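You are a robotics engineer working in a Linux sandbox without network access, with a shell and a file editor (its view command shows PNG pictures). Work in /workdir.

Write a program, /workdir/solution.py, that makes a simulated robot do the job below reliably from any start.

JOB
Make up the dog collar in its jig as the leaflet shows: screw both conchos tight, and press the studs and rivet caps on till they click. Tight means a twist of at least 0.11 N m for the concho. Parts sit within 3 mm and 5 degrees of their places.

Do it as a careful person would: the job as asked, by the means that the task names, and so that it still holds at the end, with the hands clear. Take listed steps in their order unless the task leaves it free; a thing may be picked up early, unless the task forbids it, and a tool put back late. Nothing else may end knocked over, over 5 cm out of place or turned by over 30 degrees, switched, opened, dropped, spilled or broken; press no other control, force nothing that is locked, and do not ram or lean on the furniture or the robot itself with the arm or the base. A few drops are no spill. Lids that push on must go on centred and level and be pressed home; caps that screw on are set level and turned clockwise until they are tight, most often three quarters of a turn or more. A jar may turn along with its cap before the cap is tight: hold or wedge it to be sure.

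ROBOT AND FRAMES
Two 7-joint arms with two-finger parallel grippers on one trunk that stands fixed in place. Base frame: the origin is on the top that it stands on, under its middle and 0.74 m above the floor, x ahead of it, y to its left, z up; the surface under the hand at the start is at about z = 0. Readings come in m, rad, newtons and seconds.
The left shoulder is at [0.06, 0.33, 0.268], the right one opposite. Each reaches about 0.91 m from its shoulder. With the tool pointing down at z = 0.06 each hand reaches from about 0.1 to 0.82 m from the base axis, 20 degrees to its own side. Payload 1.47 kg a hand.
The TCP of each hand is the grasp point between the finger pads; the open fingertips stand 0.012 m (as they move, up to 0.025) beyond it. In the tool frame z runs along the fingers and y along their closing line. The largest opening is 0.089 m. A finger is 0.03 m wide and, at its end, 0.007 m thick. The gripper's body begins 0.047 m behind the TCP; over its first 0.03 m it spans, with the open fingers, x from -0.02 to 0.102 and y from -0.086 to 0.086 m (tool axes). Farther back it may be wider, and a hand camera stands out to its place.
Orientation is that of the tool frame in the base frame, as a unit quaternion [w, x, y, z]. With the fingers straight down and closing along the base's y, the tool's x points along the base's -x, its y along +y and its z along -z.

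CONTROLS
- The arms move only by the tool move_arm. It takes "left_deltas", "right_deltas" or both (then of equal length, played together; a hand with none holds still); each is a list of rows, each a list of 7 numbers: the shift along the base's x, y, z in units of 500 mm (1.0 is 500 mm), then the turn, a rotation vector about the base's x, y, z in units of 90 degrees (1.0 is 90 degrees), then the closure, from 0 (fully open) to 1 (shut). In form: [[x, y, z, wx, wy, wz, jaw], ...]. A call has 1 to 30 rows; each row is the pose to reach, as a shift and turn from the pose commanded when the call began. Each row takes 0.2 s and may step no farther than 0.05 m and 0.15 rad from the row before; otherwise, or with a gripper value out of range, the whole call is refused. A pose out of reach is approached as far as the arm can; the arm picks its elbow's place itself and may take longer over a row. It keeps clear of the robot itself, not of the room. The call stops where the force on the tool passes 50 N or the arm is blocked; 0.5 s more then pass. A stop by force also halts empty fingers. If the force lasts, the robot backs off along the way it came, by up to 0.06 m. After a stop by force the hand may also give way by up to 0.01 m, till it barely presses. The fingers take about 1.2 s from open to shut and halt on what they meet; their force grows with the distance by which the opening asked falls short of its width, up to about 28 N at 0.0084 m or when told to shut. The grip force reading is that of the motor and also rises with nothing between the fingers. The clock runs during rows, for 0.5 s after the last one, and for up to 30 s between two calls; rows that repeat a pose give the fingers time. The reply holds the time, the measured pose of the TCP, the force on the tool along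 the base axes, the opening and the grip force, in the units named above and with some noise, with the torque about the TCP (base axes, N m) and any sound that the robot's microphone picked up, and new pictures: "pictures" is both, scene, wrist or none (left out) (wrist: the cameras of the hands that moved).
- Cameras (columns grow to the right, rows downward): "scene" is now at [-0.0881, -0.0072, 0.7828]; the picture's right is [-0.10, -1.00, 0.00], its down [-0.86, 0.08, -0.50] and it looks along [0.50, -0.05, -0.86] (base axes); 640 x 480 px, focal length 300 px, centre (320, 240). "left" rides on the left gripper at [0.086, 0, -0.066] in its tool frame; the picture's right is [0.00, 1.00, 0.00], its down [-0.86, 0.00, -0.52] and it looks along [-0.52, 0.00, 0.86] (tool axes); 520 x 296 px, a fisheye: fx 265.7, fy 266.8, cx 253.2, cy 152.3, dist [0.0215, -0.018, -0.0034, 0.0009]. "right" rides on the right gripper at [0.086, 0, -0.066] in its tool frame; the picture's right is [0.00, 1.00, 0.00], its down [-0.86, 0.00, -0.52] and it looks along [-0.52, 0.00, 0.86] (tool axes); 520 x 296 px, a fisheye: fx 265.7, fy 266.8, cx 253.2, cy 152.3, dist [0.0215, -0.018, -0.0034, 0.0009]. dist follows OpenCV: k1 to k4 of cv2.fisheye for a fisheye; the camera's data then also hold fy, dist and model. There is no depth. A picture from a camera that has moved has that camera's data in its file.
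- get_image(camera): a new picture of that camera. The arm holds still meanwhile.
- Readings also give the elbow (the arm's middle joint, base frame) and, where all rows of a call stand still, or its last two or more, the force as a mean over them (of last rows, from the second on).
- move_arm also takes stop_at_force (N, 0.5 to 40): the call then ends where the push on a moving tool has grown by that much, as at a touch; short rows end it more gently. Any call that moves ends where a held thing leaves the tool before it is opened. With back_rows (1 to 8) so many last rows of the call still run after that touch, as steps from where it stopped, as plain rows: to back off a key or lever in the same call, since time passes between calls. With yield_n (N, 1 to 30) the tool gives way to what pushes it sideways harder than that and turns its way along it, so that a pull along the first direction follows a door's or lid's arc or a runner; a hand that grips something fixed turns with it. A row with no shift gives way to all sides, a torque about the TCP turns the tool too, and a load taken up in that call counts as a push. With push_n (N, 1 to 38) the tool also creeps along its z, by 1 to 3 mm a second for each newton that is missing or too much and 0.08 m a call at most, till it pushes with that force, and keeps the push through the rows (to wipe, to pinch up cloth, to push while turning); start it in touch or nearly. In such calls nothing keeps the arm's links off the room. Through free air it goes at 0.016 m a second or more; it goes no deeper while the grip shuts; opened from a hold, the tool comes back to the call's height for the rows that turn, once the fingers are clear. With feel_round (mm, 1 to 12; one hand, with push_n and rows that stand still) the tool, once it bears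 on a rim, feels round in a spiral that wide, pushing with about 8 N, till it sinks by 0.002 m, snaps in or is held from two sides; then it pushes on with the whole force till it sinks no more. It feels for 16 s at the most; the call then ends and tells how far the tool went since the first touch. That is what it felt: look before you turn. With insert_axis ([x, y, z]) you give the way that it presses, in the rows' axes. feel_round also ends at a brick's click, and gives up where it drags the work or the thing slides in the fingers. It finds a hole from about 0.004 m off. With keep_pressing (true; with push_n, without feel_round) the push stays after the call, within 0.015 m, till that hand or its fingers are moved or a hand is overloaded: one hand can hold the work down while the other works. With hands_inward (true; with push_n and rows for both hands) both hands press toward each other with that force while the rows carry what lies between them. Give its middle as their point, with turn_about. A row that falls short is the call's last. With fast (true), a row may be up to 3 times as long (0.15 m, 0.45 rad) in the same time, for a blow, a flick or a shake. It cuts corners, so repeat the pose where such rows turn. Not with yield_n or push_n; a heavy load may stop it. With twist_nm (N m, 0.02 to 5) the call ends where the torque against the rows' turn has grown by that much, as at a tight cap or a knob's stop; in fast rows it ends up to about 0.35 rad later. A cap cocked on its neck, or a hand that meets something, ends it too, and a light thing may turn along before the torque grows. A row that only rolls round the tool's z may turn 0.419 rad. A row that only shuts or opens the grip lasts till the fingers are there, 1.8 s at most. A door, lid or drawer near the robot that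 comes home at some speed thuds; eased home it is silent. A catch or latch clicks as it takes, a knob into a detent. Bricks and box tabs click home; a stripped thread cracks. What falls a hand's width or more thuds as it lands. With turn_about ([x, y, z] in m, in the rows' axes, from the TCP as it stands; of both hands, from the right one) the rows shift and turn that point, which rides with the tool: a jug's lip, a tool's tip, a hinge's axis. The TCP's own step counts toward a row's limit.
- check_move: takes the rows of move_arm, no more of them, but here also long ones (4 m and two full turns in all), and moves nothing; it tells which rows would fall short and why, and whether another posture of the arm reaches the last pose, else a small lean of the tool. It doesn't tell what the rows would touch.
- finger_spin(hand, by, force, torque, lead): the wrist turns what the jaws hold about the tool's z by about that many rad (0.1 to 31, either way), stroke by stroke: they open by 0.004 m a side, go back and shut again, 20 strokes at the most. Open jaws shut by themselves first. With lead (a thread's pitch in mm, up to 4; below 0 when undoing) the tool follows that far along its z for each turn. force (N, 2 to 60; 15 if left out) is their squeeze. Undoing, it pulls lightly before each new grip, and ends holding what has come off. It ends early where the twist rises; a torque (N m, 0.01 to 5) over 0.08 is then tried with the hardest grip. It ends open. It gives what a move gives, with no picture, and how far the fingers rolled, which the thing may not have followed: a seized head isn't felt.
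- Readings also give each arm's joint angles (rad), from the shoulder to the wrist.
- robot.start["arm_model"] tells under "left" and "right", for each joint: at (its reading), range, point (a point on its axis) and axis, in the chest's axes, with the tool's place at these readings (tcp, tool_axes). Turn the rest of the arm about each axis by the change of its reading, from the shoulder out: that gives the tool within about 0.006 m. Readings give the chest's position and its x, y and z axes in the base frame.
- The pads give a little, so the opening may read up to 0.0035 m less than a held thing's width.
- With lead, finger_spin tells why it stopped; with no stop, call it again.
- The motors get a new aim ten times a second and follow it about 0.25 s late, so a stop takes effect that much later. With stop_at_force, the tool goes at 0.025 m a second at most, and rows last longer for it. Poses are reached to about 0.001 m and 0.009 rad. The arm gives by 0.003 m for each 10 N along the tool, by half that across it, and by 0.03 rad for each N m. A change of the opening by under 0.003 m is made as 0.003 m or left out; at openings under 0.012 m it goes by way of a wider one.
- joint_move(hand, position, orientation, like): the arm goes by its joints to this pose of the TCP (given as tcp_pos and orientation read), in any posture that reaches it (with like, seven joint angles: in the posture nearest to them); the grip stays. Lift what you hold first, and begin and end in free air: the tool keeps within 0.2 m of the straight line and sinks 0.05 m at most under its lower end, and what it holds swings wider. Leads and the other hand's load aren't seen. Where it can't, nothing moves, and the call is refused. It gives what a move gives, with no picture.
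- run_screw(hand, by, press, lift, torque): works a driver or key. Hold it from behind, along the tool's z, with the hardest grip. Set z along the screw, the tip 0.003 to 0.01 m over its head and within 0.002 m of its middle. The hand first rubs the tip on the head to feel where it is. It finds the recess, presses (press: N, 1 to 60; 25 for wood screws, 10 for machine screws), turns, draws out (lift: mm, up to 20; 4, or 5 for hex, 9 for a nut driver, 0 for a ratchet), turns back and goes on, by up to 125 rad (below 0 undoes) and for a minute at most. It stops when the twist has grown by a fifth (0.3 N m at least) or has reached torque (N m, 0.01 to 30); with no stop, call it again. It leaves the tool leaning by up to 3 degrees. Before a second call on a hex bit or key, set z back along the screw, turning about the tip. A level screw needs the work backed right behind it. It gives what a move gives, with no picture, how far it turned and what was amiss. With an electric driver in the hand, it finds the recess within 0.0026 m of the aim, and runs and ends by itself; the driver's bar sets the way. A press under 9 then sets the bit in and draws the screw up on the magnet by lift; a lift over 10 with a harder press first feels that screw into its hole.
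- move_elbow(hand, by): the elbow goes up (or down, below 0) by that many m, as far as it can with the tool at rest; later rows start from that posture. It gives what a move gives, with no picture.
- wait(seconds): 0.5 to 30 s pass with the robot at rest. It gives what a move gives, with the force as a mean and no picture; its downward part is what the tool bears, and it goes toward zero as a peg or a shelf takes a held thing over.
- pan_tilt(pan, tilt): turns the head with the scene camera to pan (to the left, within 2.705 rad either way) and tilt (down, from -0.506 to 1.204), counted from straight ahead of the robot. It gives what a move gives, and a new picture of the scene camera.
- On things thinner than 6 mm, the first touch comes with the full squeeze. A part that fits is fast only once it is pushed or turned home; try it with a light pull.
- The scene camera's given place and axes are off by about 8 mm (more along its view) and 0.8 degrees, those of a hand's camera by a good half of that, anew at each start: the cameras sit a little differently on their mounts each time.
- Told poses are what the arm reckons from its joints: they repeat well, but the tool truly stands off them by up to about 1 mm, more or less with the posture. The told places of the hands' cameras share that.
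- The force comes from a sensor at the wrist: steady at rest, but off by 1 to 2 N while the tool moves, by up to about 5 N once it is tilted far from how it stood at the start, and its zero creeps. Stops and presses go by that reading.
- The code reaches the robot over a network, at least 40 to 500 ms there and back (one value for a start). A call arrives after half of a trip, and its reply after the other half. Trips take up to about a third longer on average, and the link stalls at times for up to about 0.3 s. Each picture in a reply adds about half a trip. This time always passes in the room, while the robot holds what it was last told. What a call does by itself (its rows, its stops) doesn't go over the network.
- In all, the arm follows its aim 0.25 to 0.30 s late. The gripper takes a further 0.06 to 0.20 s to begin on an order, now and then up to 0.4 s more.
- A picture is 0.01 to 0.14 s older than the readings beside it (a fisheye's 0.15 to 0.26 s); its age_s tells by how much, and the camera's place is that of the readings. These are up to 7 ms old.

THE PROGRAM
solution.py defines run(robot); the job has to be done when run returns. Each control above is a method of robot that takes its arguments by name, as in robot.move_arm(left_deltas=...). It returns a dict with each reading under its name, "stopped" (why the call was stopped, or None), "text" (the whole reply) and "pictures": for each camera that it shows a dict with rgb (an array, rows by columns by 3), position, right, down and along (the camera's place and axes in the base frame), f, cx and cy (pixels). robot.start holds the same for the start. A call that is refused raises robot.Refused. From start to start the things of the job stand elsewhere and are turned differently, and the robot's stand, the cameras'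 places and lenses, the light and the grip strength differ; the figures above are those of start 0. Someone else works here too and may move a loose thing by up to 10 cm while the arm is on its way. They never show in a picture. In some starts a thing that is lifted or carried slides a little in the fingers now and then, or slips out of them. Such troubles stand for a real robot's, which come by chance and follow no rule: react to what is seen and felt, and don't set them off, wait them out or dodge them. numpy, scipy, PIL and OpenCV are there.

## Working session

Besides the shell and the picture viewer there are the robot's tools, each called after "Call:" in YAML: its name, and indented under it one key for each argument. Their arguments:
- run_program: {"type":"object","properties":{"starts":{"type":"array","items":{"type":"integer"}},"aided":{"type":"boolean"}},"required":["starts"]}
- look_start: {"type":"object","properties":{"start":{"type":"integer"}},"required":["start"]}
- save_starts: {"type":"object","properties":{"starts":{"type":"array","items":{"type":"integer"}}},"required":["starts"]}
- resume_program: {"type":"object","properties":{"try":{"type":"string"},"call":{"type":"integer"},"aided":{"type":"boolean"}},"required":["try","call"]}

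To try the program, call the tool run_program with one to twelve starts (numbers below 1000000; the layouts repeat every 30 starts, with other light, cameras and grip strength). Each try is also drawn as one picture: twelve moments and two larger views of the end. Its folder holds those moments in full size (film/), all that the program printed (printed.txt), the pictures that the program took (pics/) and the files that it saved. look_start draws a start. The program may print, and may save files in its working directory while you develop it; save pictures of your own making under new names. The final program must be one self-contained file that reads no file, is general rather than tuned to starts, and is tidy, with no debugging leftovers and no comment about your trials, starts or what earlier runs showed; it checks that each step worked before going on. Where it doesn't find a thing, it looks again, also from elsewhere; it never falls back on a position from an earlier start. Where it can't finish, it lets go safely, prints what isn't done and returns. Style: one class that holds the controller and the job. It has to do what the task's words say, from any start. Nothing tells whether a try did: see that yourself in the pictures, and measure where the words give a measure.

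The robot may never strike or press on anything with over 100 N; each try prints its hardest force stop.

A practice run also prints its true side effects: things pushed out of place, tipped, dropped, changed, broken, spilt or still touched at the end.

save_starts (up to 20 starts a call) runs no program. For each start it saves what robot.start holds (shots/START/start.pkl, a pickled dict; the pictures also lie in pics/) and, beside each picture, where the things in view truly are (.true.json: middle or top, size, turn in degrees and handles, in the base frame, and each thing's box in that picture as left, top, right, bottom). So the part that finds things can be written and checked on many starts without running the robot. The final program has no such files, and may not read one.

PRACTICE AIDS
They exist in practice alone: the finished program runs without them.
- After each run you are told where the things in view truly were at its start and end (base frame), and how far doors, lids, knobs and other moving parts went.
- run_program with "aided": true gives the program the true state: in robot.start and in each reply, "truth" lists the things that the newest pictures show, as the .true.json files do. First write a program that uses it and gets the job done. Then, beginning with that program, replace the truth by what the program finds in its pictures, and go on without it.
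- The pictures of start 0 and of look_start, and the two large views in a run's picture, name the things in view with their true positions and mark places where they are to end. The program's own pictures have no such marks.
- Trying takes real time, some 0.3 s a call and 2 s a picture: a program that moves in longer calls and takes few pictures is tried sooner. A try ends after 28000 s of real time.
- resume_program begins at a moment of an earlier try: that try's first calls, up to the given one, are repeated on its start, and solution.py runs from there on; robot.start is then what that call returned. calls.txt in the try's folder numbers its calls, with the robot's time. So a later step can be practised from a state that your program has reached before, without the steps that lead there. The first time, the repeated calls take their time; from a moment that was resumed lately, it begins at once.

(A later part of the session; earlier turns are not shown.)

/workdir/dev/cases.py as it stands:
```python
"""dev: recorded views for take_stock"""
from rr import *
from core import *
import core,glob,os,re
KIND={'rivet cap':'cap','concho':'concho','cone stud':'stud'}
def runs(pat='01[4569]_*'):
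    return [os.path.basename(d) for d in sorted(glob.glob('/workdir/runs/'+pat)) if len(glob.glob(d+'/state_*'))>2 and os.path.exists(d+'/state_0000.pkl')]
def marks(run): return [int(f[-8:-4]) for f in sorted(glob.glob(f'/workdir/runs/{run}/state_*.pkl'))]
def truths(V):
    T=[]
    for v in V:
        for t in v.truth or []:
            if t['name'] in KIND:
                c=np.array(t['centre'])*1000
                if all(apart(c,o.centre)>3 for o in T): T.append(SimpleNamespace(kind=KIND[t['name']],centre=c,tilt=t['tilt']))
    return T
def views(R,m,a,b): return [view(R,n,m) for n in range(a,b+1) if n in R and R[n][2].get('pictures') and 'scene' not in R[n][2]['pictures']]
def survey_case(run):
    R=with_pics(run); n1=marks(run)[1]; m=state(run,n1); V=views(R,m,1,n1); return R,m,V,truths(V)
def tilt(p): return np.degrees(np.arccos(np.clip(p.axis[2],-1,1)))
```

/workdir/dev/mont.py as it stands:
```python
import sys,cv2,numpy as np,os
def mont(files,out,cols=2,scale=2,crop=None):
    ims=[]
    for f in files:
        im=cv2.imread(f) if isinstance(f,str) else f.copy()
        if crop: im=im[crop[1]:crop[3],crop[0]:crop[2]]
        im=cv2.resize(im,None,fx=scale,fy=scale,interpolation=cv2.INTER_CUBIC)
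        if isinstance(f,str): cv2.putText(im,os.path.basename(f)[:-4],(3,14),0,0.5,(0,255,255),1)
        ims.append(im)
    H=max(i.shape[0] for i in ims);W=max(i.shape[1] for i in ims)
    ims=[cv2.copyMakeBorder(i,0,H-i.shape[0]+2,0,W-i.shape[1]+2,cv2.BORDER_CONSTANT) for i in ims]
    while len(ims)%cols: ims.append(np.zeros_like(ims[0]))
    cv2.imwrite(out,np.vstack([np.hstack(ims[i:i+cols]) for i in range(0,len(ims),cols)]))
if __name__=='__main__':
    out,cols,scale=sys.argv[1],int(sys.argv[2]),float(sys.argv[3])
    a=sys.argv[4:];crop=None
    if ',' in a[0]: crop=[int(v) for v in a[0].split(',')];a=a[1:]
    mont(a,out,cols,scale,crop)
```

Call:
run_program:
  starts: [252,253,254,255,257,258,259,260,261,263,264,269]

```text
start 252: the program ran to its end; ended at 1698 s after 779 calls; force stops 0; side effects: none; picture: runs/040_start252/film.png
truly, at the start (base frame, m): tan face strap middle [0.413, -0.105, 0.024], turned -90.0 degrees; brass collar plate middle [0.338, -0.03, 0.022], turned -90.0 degrees; red rosette middle [0.338, -0.205, 0.023], turned -90.0 degrees; red rosette middle [0.338, -0.265, 0.023], turned -90.0 degrees; lead ring tab middle [0.411, 0.157, 0.036], turned -90.0 degrees; rivet cap middle [0.507, 0.126, 0.006], turned 58.0 degrees; rivet cap middle [0.454, 0.024, 0.006], turned -91.0 degrees; concho middle [0.467, -0.159, 0.007], turned 118.0 degrees; concho middle [0.299, -0.451, 0.007], turned -112.0 degrees; cone stud middle [0.319, 0.222, 0.019], turned -15.0 degrees; cone stud middle [0.43, 0.116, 0.019], turned 7.0 degrees; cone stud middle [0.467, -0.049, 0.007], turned 156.0 degrees; cone stud middle [0.359, -0.419, 0.019], turned 85.0 degrees; cone stud middle [0.401, -0.404, 0.019], turned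 -113.0 degrees; cone stud middle [0.375, -0.328, 0.019], turned 61.0 degrees; collar leaflet middle [0.621, -0.159, 0.133], turned -96.0 degrees
truly, at the end (base frame, m): tan face strap middle [0.261, -0.092, 0.018], turned -90.0 degrees; brass collar plate middle [0.261, -0.093, 0.021], turned -90.0 degrees; red rosette middle [0.261, 0.004, 0.021], turned -91.0 degrees; red rosette middle [0.26, -0.188, 0.021], turned -91.0 degrees; lead ring tab middle [0.261, 0.083, 0.034], turned -90.0 degrees; rivet cap middle [0.26, -0.069, 0.028], turned -11.0 degrees; rivet cap middle [0.26, -0.117, 0.028], turned -138.0 degrees; concho middle [0.26, 0.003, 0.029], turned 26.0 degrees; concho middle [0.26, -0.189, 0.029], turned -95.0 degrees; cone stud middle [0.26, -0.035, 0.029], turned 117.0 degrees; cone stud middle [0.26, -0.259, 0.029], turned 25.0 degrees; cone stud middle [0.26, -0.151, 0.029], turned -179.0 degrees; folded orange t-shirt middle [0.163, 0.666, 0.029], turned -89.0 degrees; folded orange t-shirt middle [0.18, 0.671, 0.009], turned -91.0 degrees
Setback: the stud has been moved.
Setback: the stud is not where it was expected.
The collar is made up.

start 253: the program ran to its end; ended at 1531 s after 649 calls; force stops 0; side effects: none; picture: runs/040_start253/film.png
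truly, at the start (base frame, m): tan face strap middle [0.363, -0.105, 0.024], turned -90.0 degrees; brass collar plate middle [0.288, -0.03, 0.022], turned -90.0 degrees; red rosette middle [0.288, -0.205, 0.023], turned -90.0 degrees; red rosette middle [0.288, -0.265, 0.023], turned -90.0 degrees; lead ring tab middle [0.361, 0.157, 0.036], turned -90.0 degrees; rivet cap middle [0.307, -0.107, 0.018], turned 129.0 degrees; rivet cap middle [0.324, -0.041, 0.018], turned -75.0 degrees; concho middle [0.425, -0.241, 0.007], turned 78.0 degrees; concho middle [0.348, -0.346, 0.019], turned -11.0 degrees; cone stud middle [0.234, 0.221, 0.019], turned 105.0 degrees; cone stud middle [0.439, 0.02, 0.007], turned -18.0 degrees; cone stud middle [0.43, -0.038, 0.007], turned -144.0 degrees; cone stud middle [0.298, -0.368, 0.019], turned 93.0 degrees; cone stud middle [0.41, -0.323, 0.007], turned -174.0 degrees; cone stud middle [0.396, -0.421, 0.019], turned 78.0 degrees; collar leaflet middle [0.579, -0.039, 0.133], turned -93.0 degrees
truly, at the end (base frame, m): tan face strap middle [0.21, -0.093, 0.018], turned -90.0 degrees; brass collar plate middle [0.211, -0.092, 0.021], turned -90.0 degrees; red rosette middle [0.21, 0.004, 0.021], turned -90.0 degrees; red rosette middle [0.209, -0.189, 0.021], turned -96.0 degrees; lead ring tab middle [0.211, 0.083, 0.034], turned -90.0 degrees; rivet cap middle [0.21, -0.069, 0.028], turned 144.0 degrees; rivet cap middle [0.21, -0.117, 0.028], turned -166.0 degrees; concho middle [0.21, 0.003, 0.029], turned 113.0 degrees; concho middle [0.21, -0.189, 0.029], turned -16.0 degrees; cone stud middle [0.21, 0.041, 0.029], turned 173.0 degrees; cone stud middle [0.21, -0.035, 0.029], turned 28.0 degrees; cone stud middle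 [0.21, -0.151, 0.029], turned -47.0 degrees; cone stud middle [0.21, -0.259, 0.029], turned -119.0 degrees; folded orange t-shirt middle [0.114, 0.666, 0.029], turned -89.0 degrees; folded orange t-shirt middle [0.131, 0.671, 0.009], turned -91.0 degrees; orange t-shirt middle [0.537, 0.703, 0.048], its own corners (two of the hem, then the upper outer ends) [[0.443, 0.695, 0.007], [0.547, 0.721, 0.006], [0.456, 0.577, 0.016], [0.468, 0.762, 0.005]], the middle of its top edge [0.646, 0.671, 0.008], 12% lying open
The collar is made up.

start 254: the program ran to its end; ended at 1558 s after 626 calls; force stops 0; side effects: none; picture: runs/040_start254/film.png
truly, at the start (base frame, m): tan face strap middle [0.413, -0.005, 0.024], turned -90.0 degrees; brass collar plate middle [0.338, 0.07, 0.022], turned -90.0 degrees; red rosette middle [0.338, -0.105, 0.023], turned -90.0 degrees; red rosette middle [0.338, -0.165, 0.023], turned -90.0 degrees; lead ring tab middle [0.411, 0.257, 0.036], turned -90.0 degrees; rivet cap middle [0.33, 0.211, 0.018], turned 77.0 degrees; rivet cap middle [0.482, 0.081, 0.006], turned 165.0 degrees; concho middle [0.345, -0.047, 0.019], turned -22.0 degrees; concho middle [0.437, -0.252, 0.019], turned -155.0 degrees; cone stud middle [0.377, 0.304, 0.019], turned -53.0 degrees; cone stud middle [0.372, 0.065, 0.019], turned 147.0 degrees; cone stud middle [0.457, 0.162, 0.007], turned 177.0 degrees; cone stud middle [0.317, -0.305, 0.019], turned 25.0 degrees; cone stud middle [0.373, -0.26, 0.019], turned -153.0 degrees; cone stud middle [0.335, -0.344, 0.007], turned -77.0 degrees; cream sewing spool middle [0.37, -0.43, 0.022], turned -90.0 degrees
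truly, at the end (base frame, m): tan face strap middle [0.259, 0.008, 0.018], turned -90.0 degrees; brass collar plate middle [0.259, 0.007, 0.021], turned -90.0 degrees; red rosette middle [0.26, 0.102, 0.021], turned -87.0 degrees; red rosette middle [0.26, -0.089, 0.021], turned -89.0 degrees; lead ring tab middle [0.26, 0.182, 0.034], turned -90.0 degrees; rivet cap middle [0.26, 0.031, 0.028], turned 140.0 degrees; rivet cap middle [0.26, -0.017, 0.028], turned 169.0 degrees; concho middle [0.26, 0.103, 0.029], turned -35.0 degrees; concho middle [0.26, -0.089, 0.029], turned -128.0 degrees; cone stud middle [0.26, 0.065, 0.029], turned 11.0 degrees; cone stud middle [0.26, -0.051, 0.029], turned 140.0 degrees; cone stud middle [0.26, -0.159, 0.029], turned 145.0 degrees; folded orange t-shirt middle [0.163, 0.766, 0.029], turned -89.0 degrees; folded orange t-shirt middle [0.18, 0.771, 0.009], turned -91.0 degrees
The collar is made up.

start 255: the program ran to its end; ended at 1453 s after 601 calls; force stops 0; side effects: none; picture: runs/040_start255/film.png
truly, at the start (base frame, m): tan face strap middle [0.363, -0.055, 0.024], turned -90.0 degrees; brass collar plate middle [0.288, 0.02, 0.022], turned -90.0 degrees; red rosette middle [0.288, -0.155, 0.023], turned -90.0 degrees; red rosette middle [0.288, -0.215, 0.023], turned -90.0 degrees; lead ring tab middle [0.361, 0.207, 0.036], turned -90.0 degrees; rivet cap middle [0.446, 0.122, 0.006], turned -168.0 degrees; rivet cap middle [0.449, -0.003, 0.006], turned 93.0 degrees; concho middle [0.269, -0.072, 0.019], turned -94.0 degrees; concho middle [0.358, -0.335, 0.019], turned 48.0 degrees; cone stud middle [0.411, 0.283, 0.007], turned 81.0 degrees; cone stud middle [0.317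, 0.156, 0.019], turned 96.0 degrees; cone stud middle [0.438, 0.079, 0.007], turned 10.0 degrees; cone stud middle [0.258, -0.358, 0.019], turned 1.0 degrees; cone stud middle [0.324, -0.402, 0.007], turned -49.0 degrees; cone stud middle [0.397, -0.367, 0.019], turned -89.0 degrees; collar leaflet middle [0.564, -0.091, 0.133], turned -93.0 degrees
truly, at the end (base frame, m): tan face strap middle [0.21, -0.043, 0.018], turned -90.0 degrees; brass collar plate middle [0.209, -0.043, 0.021], turned -90.0 degrees; red rosette middle [0.21, 0.054, 0.021], turned -90.0 degrees; red rosette middle [0.21, -0.139, 0.021], turned -91.0 degrees; lead ring tab middle [0.209, 0.133, 0.034], turned -90.0 degrees; rivet cap middle [0.21, -0.067, 0.028], turned 175.0 degrees; rivet cap middle [0.21, -0.019, 0.028], turned 108.0 degrees; concho middle [0.21, 0.053, 0.029], turned -97.0 degrees; concho middle [0.21, -0.139, 0.029], turned 165.0 degrees; cone stud middle [0.21, 0.015, 0.029], turned 68.0 degrees; cone stud middle [0.21, 0.123, 0.033], turned -40.0 degrees; cone stud middle [0.21, 0.091, 0.029], turned 135.0 degrees; cone stud middle [0.21, -0.101, 0.029], turned -139.0 degrees; cone stud middle [0.21, -0.209, 0.029], turned 26.0 degrees; folded orange t-shirt middle [0.113, 0.716, 0.029], turned -89.0 degrees; folded orange t-shirt middle [0.13, 0.721, 0.009], turned -91.0 degrees
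The collar is made up.

start 257: the program ran to its end; ended at 1758 s after 658 calls; force stops 0; side effects: none; picture: runs/040_start257/film.png
truly, at the start (base frame, m): tan face strap middle [0.413, -0.005, 0.024], turned -90.0 degrees; brass collar plate middle [0.338, 0.07, 0.022], turned -90.0 degrees; red rosette middle [0.338, -0.105, 0.023], turned -90.0 degrees; red rosette middle [0.338, -0.165, 0.023], turned -90.0 degrees; lead ring tab middle [0.411, 0.257, 0.036], turned -90.0 degrees; rivet cap middle [0.488, 0.011, 0.006], turned -33.0 degrees; rivet cap middle [0.48, -0.121, 0.006], turned 163.0 degrees; concho middle [0.477, 0.051, 0.007], turned -100.0 degrees; concho middle [0.3, -0.347, 0.012], turned 105.0 degrees; cone stud middle [0.251, 0.346, 0.006], turned 96.0 degrees; cone stud middle [0.373, 0.139, 0.019], turned -152.0 degrees; cone stud middle [0.503, 0.229, 0.007], turned 72.0 degrees; cone stud middle [0.462, -0.281, 0.007], turned 115.0 degrees; cone stud middle [0.367, -0.237, 0.019], turned 73.0 degrees; cone stud middle [0.4, -0.345, 0.007], turned -91.0 degrees; collar board middle [0.33, -0.005, 0.013], turned -90.0 degrees
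truly, at the end (base frame, m): tan face strap middle [0.26, 0.008, 0.018], turned -90.0 degrees; brass collar plate middle [0.259, 0.007, 0.021], turned -90.0 degrees; red rosette middle [0.26, 0.104, 0.021], turned -90.0 degrees; red rosette middle [0.259, -0.088, 0.021], turned -98.0 degrees; lead ring tab middle [0.261, 0.183, 0.034], turned -91.0 degrees; rivet cap middle [0.26, -0.017, 0.028], turned -123.0 degrees; rivet cap middle [0.26, 0.031, 0.028], turned -178.0 degrees; concho middle [0.26, 0.103, 0.029], turned 178.0 degrees; concho middle [0.26, -0.089, 0.029], turned 22.0 degrees; cone stud middle [0.26, 0.065, 0.029], turned 178.0 degrees; cone stud middle [0.26, -0.051, 0.029], turned 10.0 degrees; cone stud middle [0.26, -0.159, 0.029], turned -47.0 degrees; folded orange t-shirt middle [0.164, 0.766, 0.029], turned -89.0 degrees; folded orange t-shirt middle [0.181, 0.771, 0.009], turned -91.0 degrees
Setback: the concho has been moved.
Setback: the concho is not where it was expected.
The collar is made up.

start 258: the program ran to its end; ended at 1384 s after 576 calls; force stops 0; side effects: none; picture: runs/040_start258/film.png
truly, at the start (base frame, m): tan face strap middle [0.363, -0.055, 0.024], turned -90.0 degrees; brass collar plate middle [0.288, 0.02, 0.022], turned -90.0 degrees; red rosette middle [0.288, -0.155, 0.023], turned -90.0 degrees; red rosette middle [0.288, -0.215, 0.023], turned -90.0 degrees; lead ring tab middle [0.361, 0.207, 0.036], turned -90.0 degrees; rivet cap middle [0.439, 0.156, 0.006], turned 66.0 degrees; rivet cap middle [0.326, -0.101, 0.018], turned -84.0 degrees; concho middle [0.418, -0.132, 0.007], turned -46.0 degrees; concho middle [0.332, -0.317, 0.019], turned -166.0 degrees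; cone stud middle [0.32, 0.239, 0.019], turned -18.0 degrees; cone stud middle [0.413, 0.084, 0.009], turned -8.0 degrees; cone stud middle [0.315, -0.045, 0.019], turned 160.0 degrees; cone stud middle [0.288, -0.27, 0.021], turned 90.0 degrees; cone stud middle [0.259, -0.279, 0.019], turned -15.0 degrees; cone stud middle [0.412, -0.272, 0.007], turned 142.0 degrees; collar leaflet middle [0.556, -0.001, 0.133], turned -90.0 degrees
truly, at the end (base frame, m): tan face strap middle [0.209, -0.043, 0.018], turned -90.0 degrees; brass collar plate middle [0.209, -0.043, 0.021], turned -89.0 degrees; red rosette middle [0.209, 0.053, 0.021], turned -89.0 degrees; red rosette middle [0.209, -0.139, 0.021], turned -91.0 degrees; lead ring tab middle [0.209, 0.133, 0.034], turned -90.0 degrees; rivet cap middle [0.209, -0.067, 0.028], turned 49.0 degrees; concho middle [0.209, 0.053, 0.029], turned -147.0 degrees; concho middle [0.209, -0.139, 0.029], turned -78.0 degrees; cone stud middle [0.209, -0.177, 0.029], turned -33.0 degrees; cone stud middle [0.209, -0.101, 0.029], turned 142.0 degrees; cone stud middle [0.209, -0.209, 0.029], turned -106.0 degrees; folded orange t-shirt middle [0.113, 0.716, 0.029], turned -89.0 degrees; folded orange t-shirt middle [0.13, 0.721, 0.009], turned -91.0 degrees; orange t-shirt middle [0.536, 0.753, 0.048], its own corners (two of the hem, then the upper outer ends) [[0.443, 0.745, 0.007], [0.547, 0.771, 0.006], [0.456, 0.627, 0.016], [0.468, 0.812, 0.005]], the middle of its top edge [0.646, 0.721, 0.008], 12% lying open; washing box middle [0.545, 0.73, 0.043], turned -90.0 degrees
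The collar is made up.

start 259: the program ran to its end; ended at 1335 s after 583 calls; force stops 0; side effects: none; picture: runs/040_start259/film.png
truly, at the start (base frame, m): tan face strap middle [0.363, 0.045, 0.024], turned -90.0 degrees; brass collar plate middle [0.288, 0.12, 0.022], turned -90.0 degrees; red rosette middle [0.288, -0.055, 0.023], turned -90.0 degrees; red rosette middle [0.288, -0.115, 0.023], turned -90.0 degrees; lead ring tab middle [0.361, 0.307, 0.036], turned -90.0 degrees; rivet cap middle [0.428, 0.099, 0.006], turned 127.0 degrees; rivet cap middle [0.414, 0.134, 0.006], turned -1.0 degrees; concho middle [0.288, -0.001, 0.019], turned 90.0 degrees; concho middle [0.338, -0.185, 0.019], turned 7.0 degrees; cone stud middle [0.32, 0.312, 0.019], turned -73.0 degrees; cone stud middle [0.288, 0.29, 0.021], turned 90.0 degrees; cone stud middle [0.442, 0.222, 0.007], turned 96.0 degrees; cone stud middle [0.354, -0.296, 0.006], turned 100.0 degrees; cone stud middle [0.388, -0.229, 0.019], turned -14.0 degrees; cone stud middle [0.243, -0.275, 0.019], turned 58.0 degrees; collar leaflet middle [0.57, 0.047, 0.133], turned -89.0 degrees
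truly, at the end (base frame, m): tan face strap middle [0.209, 0.057, 0.018], turned -90.0 degrees; brass collar plate middle [0.209, 0.057, 0.021], turned -90.0 degrees; red rosette middle [0.21, 0.152, 0.021], turned -92.0 degrees; red rosette middle [0.21, -0.039, 0.021], turned -90.0 degrees; lead ring tab middle [0.211, 0.233, 0.034], turned -91.0 degrees; rivet cap middle [0.21, 0.081, 0.028], turned 133.0 degrees; rivet cap middle [0.21, 0.033, 0.028], turned -82.0 degrees; concho middle [0.21, 0.153, 0.029], turned 88.0 degrees; concho middle [0.21, -0.039, 0.029], turned 17.0 degrees; cone stud middle [0.21, 0.191, 0.029], turned 125.0 degrees; cone stud middle [0.21, 0.223, 0.033], turned -171.0 degrees; cone stud middle [0.21, 0.115, 0.029], turned 145.0 degrees; cone stud middle [0.21, -0.109, 0.029], turned 25.0 degrees; cone stud middle [0.21, -0.001, 0.029], turned 145.0 degrees; folded orange t-shirt middle [0.113, 0.816, 0.029], turned -89.0 degrees; folded orange t-shirt middle [0.13, 0.821, 0.009], turned -91.0 degrees
The collar is made up.

start 260: the program ran to its end; ended at 1582 s after 635 calls; force stops 0; side effects: none; picture: runs/040_start260/film.png
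truly, at the start (base frame, m): tan face strap middle [0.363, -0.055, 0.024], turned -90.0 degrees; brass collar plate middle [0.288, 0.02, 0.022], turned -90.0 degrees; red rosette middle [0.288, -0.155, 0.023], turned -90.0 degrees; red rosette middle [0.288, -0.215, 0.023], turned -90.0 degrees; lead ring tab middle [0.361, 0.207, 0.036], turned -90.0 degrees; rivet cap middle [0.266, 0.118, 0.018], turned -178.0 degrees; rivet cap middle [0.268, 0.174, 0.018], turned 129.0 degrees; concho middle [0.288, -0.101, 0.019], turned 90.0 degrees; concho middle [0.384, -0.314, 0.019], turned -18.0 degrees; cone stud middle [0.326, 0.272, 0.019], turned 171.0 degrees; cone stud middle [0.316, 0.082, 0.019], turned 138.0 degrees; cone stud middle [0.414, 0.011, 0.007], turned -65.0 degrees; cone stud middle [0.306, -0.262, 0.019], turned -63.0 degrees; cone stud middle [0.386, -0.366, 0.019], turned 21.0 degrees; cone stud middle [0.296, -0.36, 0.019], turned -81.0 degrees; collar leaflet middle [0.553, -0.134, 0.133], turned -85.0 degrees
truly, at the end (base frame, m): tan face strap middle [0.21, -0.042, 0.018], turned -90.0 degrees; brass collar plate middle [0.209, -0.042, 0.021], turned -90.0 degrees; red rosette middle [0.21, 0.053, 0.021], turned -90.0 degrees; red rosette middle [0.209, -0.139, 0.021], turned -91.0 degrees; lead ring tab middle [0.21, 0.133, 0.034], turned -90.0 degrees; rivet cap middle [0.21, -0.019, 0.028], turned 103.0 degrees; rivet cap middle [0.21, -0.067, 0.028], turned -157.0 degrees; concho middle [0.21, 0.053, 0.029], turned 108.0 degrees; concho middle [0.21, -0.139, 0.029], turned 94.0 degrees; cone stud middle [0.21, 0.091, 0.029], turned 14.0 degrees; cone stud middle [0.21, 0.015, 0.029], turned 23.0 degrees; cone stud middle [0.21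, -0.101, 0.029], turned -145.0 degrees; cone stud middle [0.21, -0.209, 0.029], turned -166.0 degrees; folded orange t-shirt middle [0.113, 0.716, 0.029], turned -89.0 degrees; folded orange t-shirt middle [0.13, 0.721, 0.009], turned -91.0 degrees; orange t-shirt middle [0.536, 0.753, 0.048], its own corners (two of the hem, then the upper outer ends) [[0.443, 0.745, 0.007], [0.547, 0.771, 0.006], [0.456, 0.627, 0.016], [0.468, 0.812, 0.005]], the middle of its top edge [0.646, 0.721, 0.008], 12% lying open
The collar is made up.

start 261: the program ran to its end; ended at 1444 s after 625 calls; force stops 0; side effects: none; picture: runs/040_start261/film.png
truly, at the start (base frame, m): tan face strap middle [0.363, -0.105, 0.024], turned -90.0 degrees; brass collar plate middle [0.288, -0.03, 0.022], turned -90.0 degrees; red rosette middle [0.288, -0.205, 0.023], turned -90.0 degrees; red rosette middle [0.288, -0.265, 0.023], turned -90.0 degrees; lead ring tab middle [0.361, 0.157, 0.036], turned -90.0 degrees; rivet cap middle [0.307, 0.071, 0.018], turned 81.0 degrees; rivet cap middle [0.413, -0.176, 0.006], turned -94.0 degrees; concho middle [0.408, -0.257, 0.013], turned 90.0 degrees; concho middle [0.37, -0.404, 0.019], turned -34.0 degrees; cone stud middle [0.349, 0.245, 0.007], turned 133.0 degrees; cone stud middle [0.421, -0.116, 0.007], turned -48.0 degrees; cone stud middle [0.302, -0.088, 0.019], turned -102.0 degrees; cone stud middle [0.414, -0.411, 0.007], turned -46.0 degrees; cone stud middle [0.328, -0.381, 0.019], turned -68.0 degrees; cone stud middle [0.341, -0.338, 0.019], turned -99.0 degrees; collar leaflet middle [0.561, -0.137, 0.133], turned -96.0 degrees
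truly, at the end (base frame, m): tan face strap middle [0.212, -0.092, 0.018], turned -90.0 degrees; brass collar plate middle [0.211, -0.093, 0.021], turned -90.0 degrees; red rosette middle [0.21, 0.003, 0.021], turned -88.0 degrees; red rosette middle [0.211, -0.189, 0.021], turned -90.0 degrees; lead ring tab middle [0.21, 0.083, 0.034], turned -89.0 degrees; rivet cap middle [0.211, -0.069, 0.028], turned 92.0 degrees; rivet cap middle [0.211, -0.117, 0.028], turned -9.0 degrees; concho middle [0.211, -0.189, 0.029], turned 93.0 degrees; concho middle [0.211, 0.003, 0.029], turned 65.0 degrees; cone stud middle [0.211, 0.073, 0.033], turned -59.0 degrees; cone stud middle [0.211, -0.035, 0.029], turned -161.0 degrees; cone stud middle [0.211, 0.041, 0.029], turned 40.0 degrees; cone stud middle [0.211, -0.259, 0.029], turned 20.0 degrees; cone stud middle [0.211, -0.227, 0.029], turned 5.0 degrees; cone stud middle [0.211, -0.151, 0.029], turned 64.0 degrees; folded orange t-shirt middle [0.114, 0.666, 0.029], turned -89.0 degrees
The collar is made up.

start 263: the program ran to its end; ended at 2138 s after 803 calls; force stops 0; side effects: none; picture: runs/040_start263/film.png
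truly, at the start (base frame, m): tan face strap middle [0.363, -0.055, 0.024], turned -90.0 degrees; brass collar plate middle [0.288, 0.02, 0.022], turned -90.0 degrees; red rosette middle [0.288, -0.155, 0.023], turned -90.0 degrees; red rosette middle [0.288, -0.215, 0.023], turned -90.0 degrees; lead ring tab middle [0.361, 0.207, 0.036], turned -90.0 degrees; rivet cap middle [0.314, 0.095, 0.018], turned 117.0 degrees; rivet cap middle [0.443, -0.221, 0.006], turned -146.0 degrees; concho middle [0.425, -0.014, 0.007], turned -97.0 degrees; concho middle [0.309, -0.346, 0.019], turned -152.0 degrees; cone stud middle [0.268, 0.281, 0.007], turned 38.0 degrees; cone stud middle [0.315, 0.189, 0.019], turned 51.0 degrees; cone stud middle [0.325, -0.002, 0.019], turned 55.0 degrees; cone stud middle [0.393, -0.35, 0.019], turned -133.0 degrees; cone stud middle [0.386, -0.385, 0.019], turned -135.0 degrees; cone stud middle [0.307, -0.392, 0.006], turned -71.0 degrees; cream sewing spool middle [0.32, -0.48, 0.022], turned -90.0 degrees
truly, at the end (base frame, m): tan face strap middle [0.211, -0.042, 0.018], turned -90.0 degrees; brass collar plate middle [0.21, -0.042, 0.021], turned -89.0 degrees; red rosette middle [0.21, 0.053, 0.021], turned -90.0 degrees; red rosette middle [0.21, -0.138, 0.021], turned -91.0 degrees; lead ring tab middle [0.209, 0.133, 0.034], turned -88.0 degrees; concho middle [0.21, 0.054, 0.029], turned 158.0 degrees; concho middle [0.21, -0.138, 0.029], turned -34.0 degrees; cone stud middle [0.21, -0.208, 0.029], turned 21.0 degrees; folded orange t-shirt middle [0.113, 0.716, 0.029], turned -89.0 degrees; folded orange t-shirt middle [0.13, 0.721, 0.009], turned -91.0 degrees; orange t-shirt middle [0.536, 0.753, 0.048], its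 own corners (two of the hem, then the upper outer ends) [[0.443, 0.745, 0.007], [0.547, 0.771, 0.006], [0.456, 0.627, 0.016], [0.468, 0.812, 0.005]], the middle of its top edge [0.646, 0.721, 0.008], 12% lying open; washing box middle [0.545, 0.73, 0.043], turned -90.0 degrees
Setback: the fingers did not close on the part as planned.
Setback: the concho is not where it was expected.
Setback: the part slipped out of the fingers.
Setback: the part slipped out of the fingers.
Setback: no hand can get there.
Setback: the fingers did not close on the part as planned.
Setback: the fingers met something on their way down.
Setback: the part slipped out of the fingers.
Setback: the stud is not where it was expected.
The collar is made up.

start 264: the program ran to its end; ended at 1452 s after 624 calls; force stops 0; side effects: none; picture: runs/040_start264/film.png
truly, at the start (base frame, m): tan face strap middle [0.413, -0.005, 0.024], turned -90.0 degrees; brass collar plate middle [0.338, 0.07, 0.022], turned -90.0 degrees; red rosette middle [0.338, -0.105, 0.023], turned -90.0 degrees; red rosette middle [0.338, -0.165, 0.023], turned -90.0 degrees; lead ring tab middle [0.411, 0.257, 0.036], turned -90.0 degrees; rivet cap middle [0.484, -0.076, 0.006], turned -143.0 degrees; rivet cap middle [0.372, 0.011, 0.018], turned 152.0 degrees; concho middle [0.484, 0.051, 0.007], turned 172.0 degrees; concho middle [0.318, -0.27, 0.019], turned -66.0 degrees; cone stud middle [0.375, 0.3, 0.019], turned 39.0 degrees; cone stud middle [0.476, 0.132, 0.007], turned 116.0 degrees; cone stud middle [0.498, 0.177, 0.007], turned -21.0 degrees; cone stud middle [0.322, -0.332, 0.019], turned -145.0 degrees; cone stud middle [0.434, -0.306, 0.019], turned -44.0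 degrees; cone stud middle [0.291, -0.324, 0.019], turned 9.0 degrees; cream sewing spool middle [0.37, -0.43, 0.022], turned -90.0 degrees
truly, at the end (base frame, m): tan face strap middle [0.261, 0.006, 0.018], turned -90.0 degrees; brass collar plate middle [0.261, 0.006, 0.021], turned -90.0 degrees; red rosette middle [0.26, 0.102, 0.021], turned -90.0 degrees; red rosette middle [0.261, -0.089, 0.021], turned -89.0 degrees; lead ring tab middle [0.261, 0.182, 0.034], turned -91.0 degrees; rivet cap middle [0.26, -0.017, 0.028], turned -166.0 degrees; rivet cap middle [0.26, 0.031, 0.028], turned 84.0 degrees; concho middle [0.26, 0.103, 0.029], turned 155.0 degrees; concho middle [0.261, -0.089, 0.029], turned -90.0 degrees; cone stud middle [0.26, 0.173, 0.033], turned -16.0 degrees; cone stud middle [0.26, 0.141, 0.029], turned 24.0 degrees; cone stud middle [0.26, 0.065, 0.029], turned -6.0 degrees; cone stud middle [0.261, -0.159, 0.029], turned -8.0 degrees; cone stud middle [0.26, -0.051, 0.029], turned 108.0 degrees; folded orange t-shirt middle [0.163, 0.766, 0.029], turned -89.0 degrees; folded orange t-shirt middle [0.18, 0.771, 0.009], turned -91.0 degrees
Setback: the stud has been moved.
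Setback: the stud is not where it was expected.
The collar is made up.

start 269: the program ran to its end; ended at 1952 s after 762 calls; force stops 0; side effects: none; picture: runs/040_start269/film.png
truly, at the start (base frame, m): tan face strap middle [0.413, -0.005, 0.024], turned -90.0 degrees; brass collar plate middle [0.338, 0.07, 0.022], turned -90.0 degrees; red rosette middle [0.338, -0.105, 0.023], turned -90.0 degrees; red rosette middle [0.338, -0.165, 0.023], turned -90.0 degrees; lead ring tab middle [0.411, 0.257, 0.036], turned -90.0 degrees; rivet cap middle [0.371, 0.236, 0.018], turned 126.0 degrees; rivet cap middle [0.481, 0.128, 0.006], turned 111.0 degrees; concho middle [0.461, -0.094, 0.012], turned -7.0 degrees; concho middle [0.375, -0.369, 0.007], turned 124.0 degrees; cone stud middle [0.331, 0.323, 0.019], turned 142.0 degrees; cone stud middle [0.352, 0.191, 0.019], turned -77.0 degrees; cone stud middle [0.504, -0.044, 0.007], turned -37.0 degrees; cone stud middle [0.336, -0.351, 0.006], turned -76.0 degrees; cone stud middle [0.423, -0.348, 0.006], turned 108.0 degrees; cone stud middle [0.391, -0.346, 0.007], turned -164.0 degrees; collar leaflet middle [0.618, 0.049, 0.133], turned -90.0 degrees
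truly, at the end (base frame, m): tan face strap middle [0.261, 0.006, 0.018], turned -90.0 degrees; brass collar plate middle [0.261, 0.007, 0.021], turned -90.0 degrees; red rosette middle [0.261, 0.103, 0.021], turned -91.0 degrees; red rosette middle [0.261, -0.089, 0.021], turned -90.0 degrees; lead ring tab middle [0.26, 0.182, 0.034], turned -90.0 degrees; rivet cap middle [0.26, 0.031, 0.028], turned 107.0 degrees; rivet cap middle [0.26, -0.017, 0.028], turned 75.0 degrees; concho middle [0.26, 0.103, 0.029], turned -69.0 degrees; concho middle [0.261, -0.089, 0.029], turned -17.0 degrees; cone stud middle [0.26, 0.141, 0.029], turned 104.0 degrees; cone stud middle [0.26, 0.173, 0.033], turned 75.0 degrees; cone stud middle [0.26, 0.065, 0.029], turned 102.0 degrees; cone stud middle [0.26, -0.051, 0.029], turned 146.0 degrees; cone stud middle [0.261, -0.159, 0.029], turned 153.0 degrees; cone stud middle [0.261, -0.127, 0.029], turned -113.0 degrees; folded orange t-shirt middle [0.163, 0.766, 0.029], turned -89.0 degrees
The collar is made up.
```

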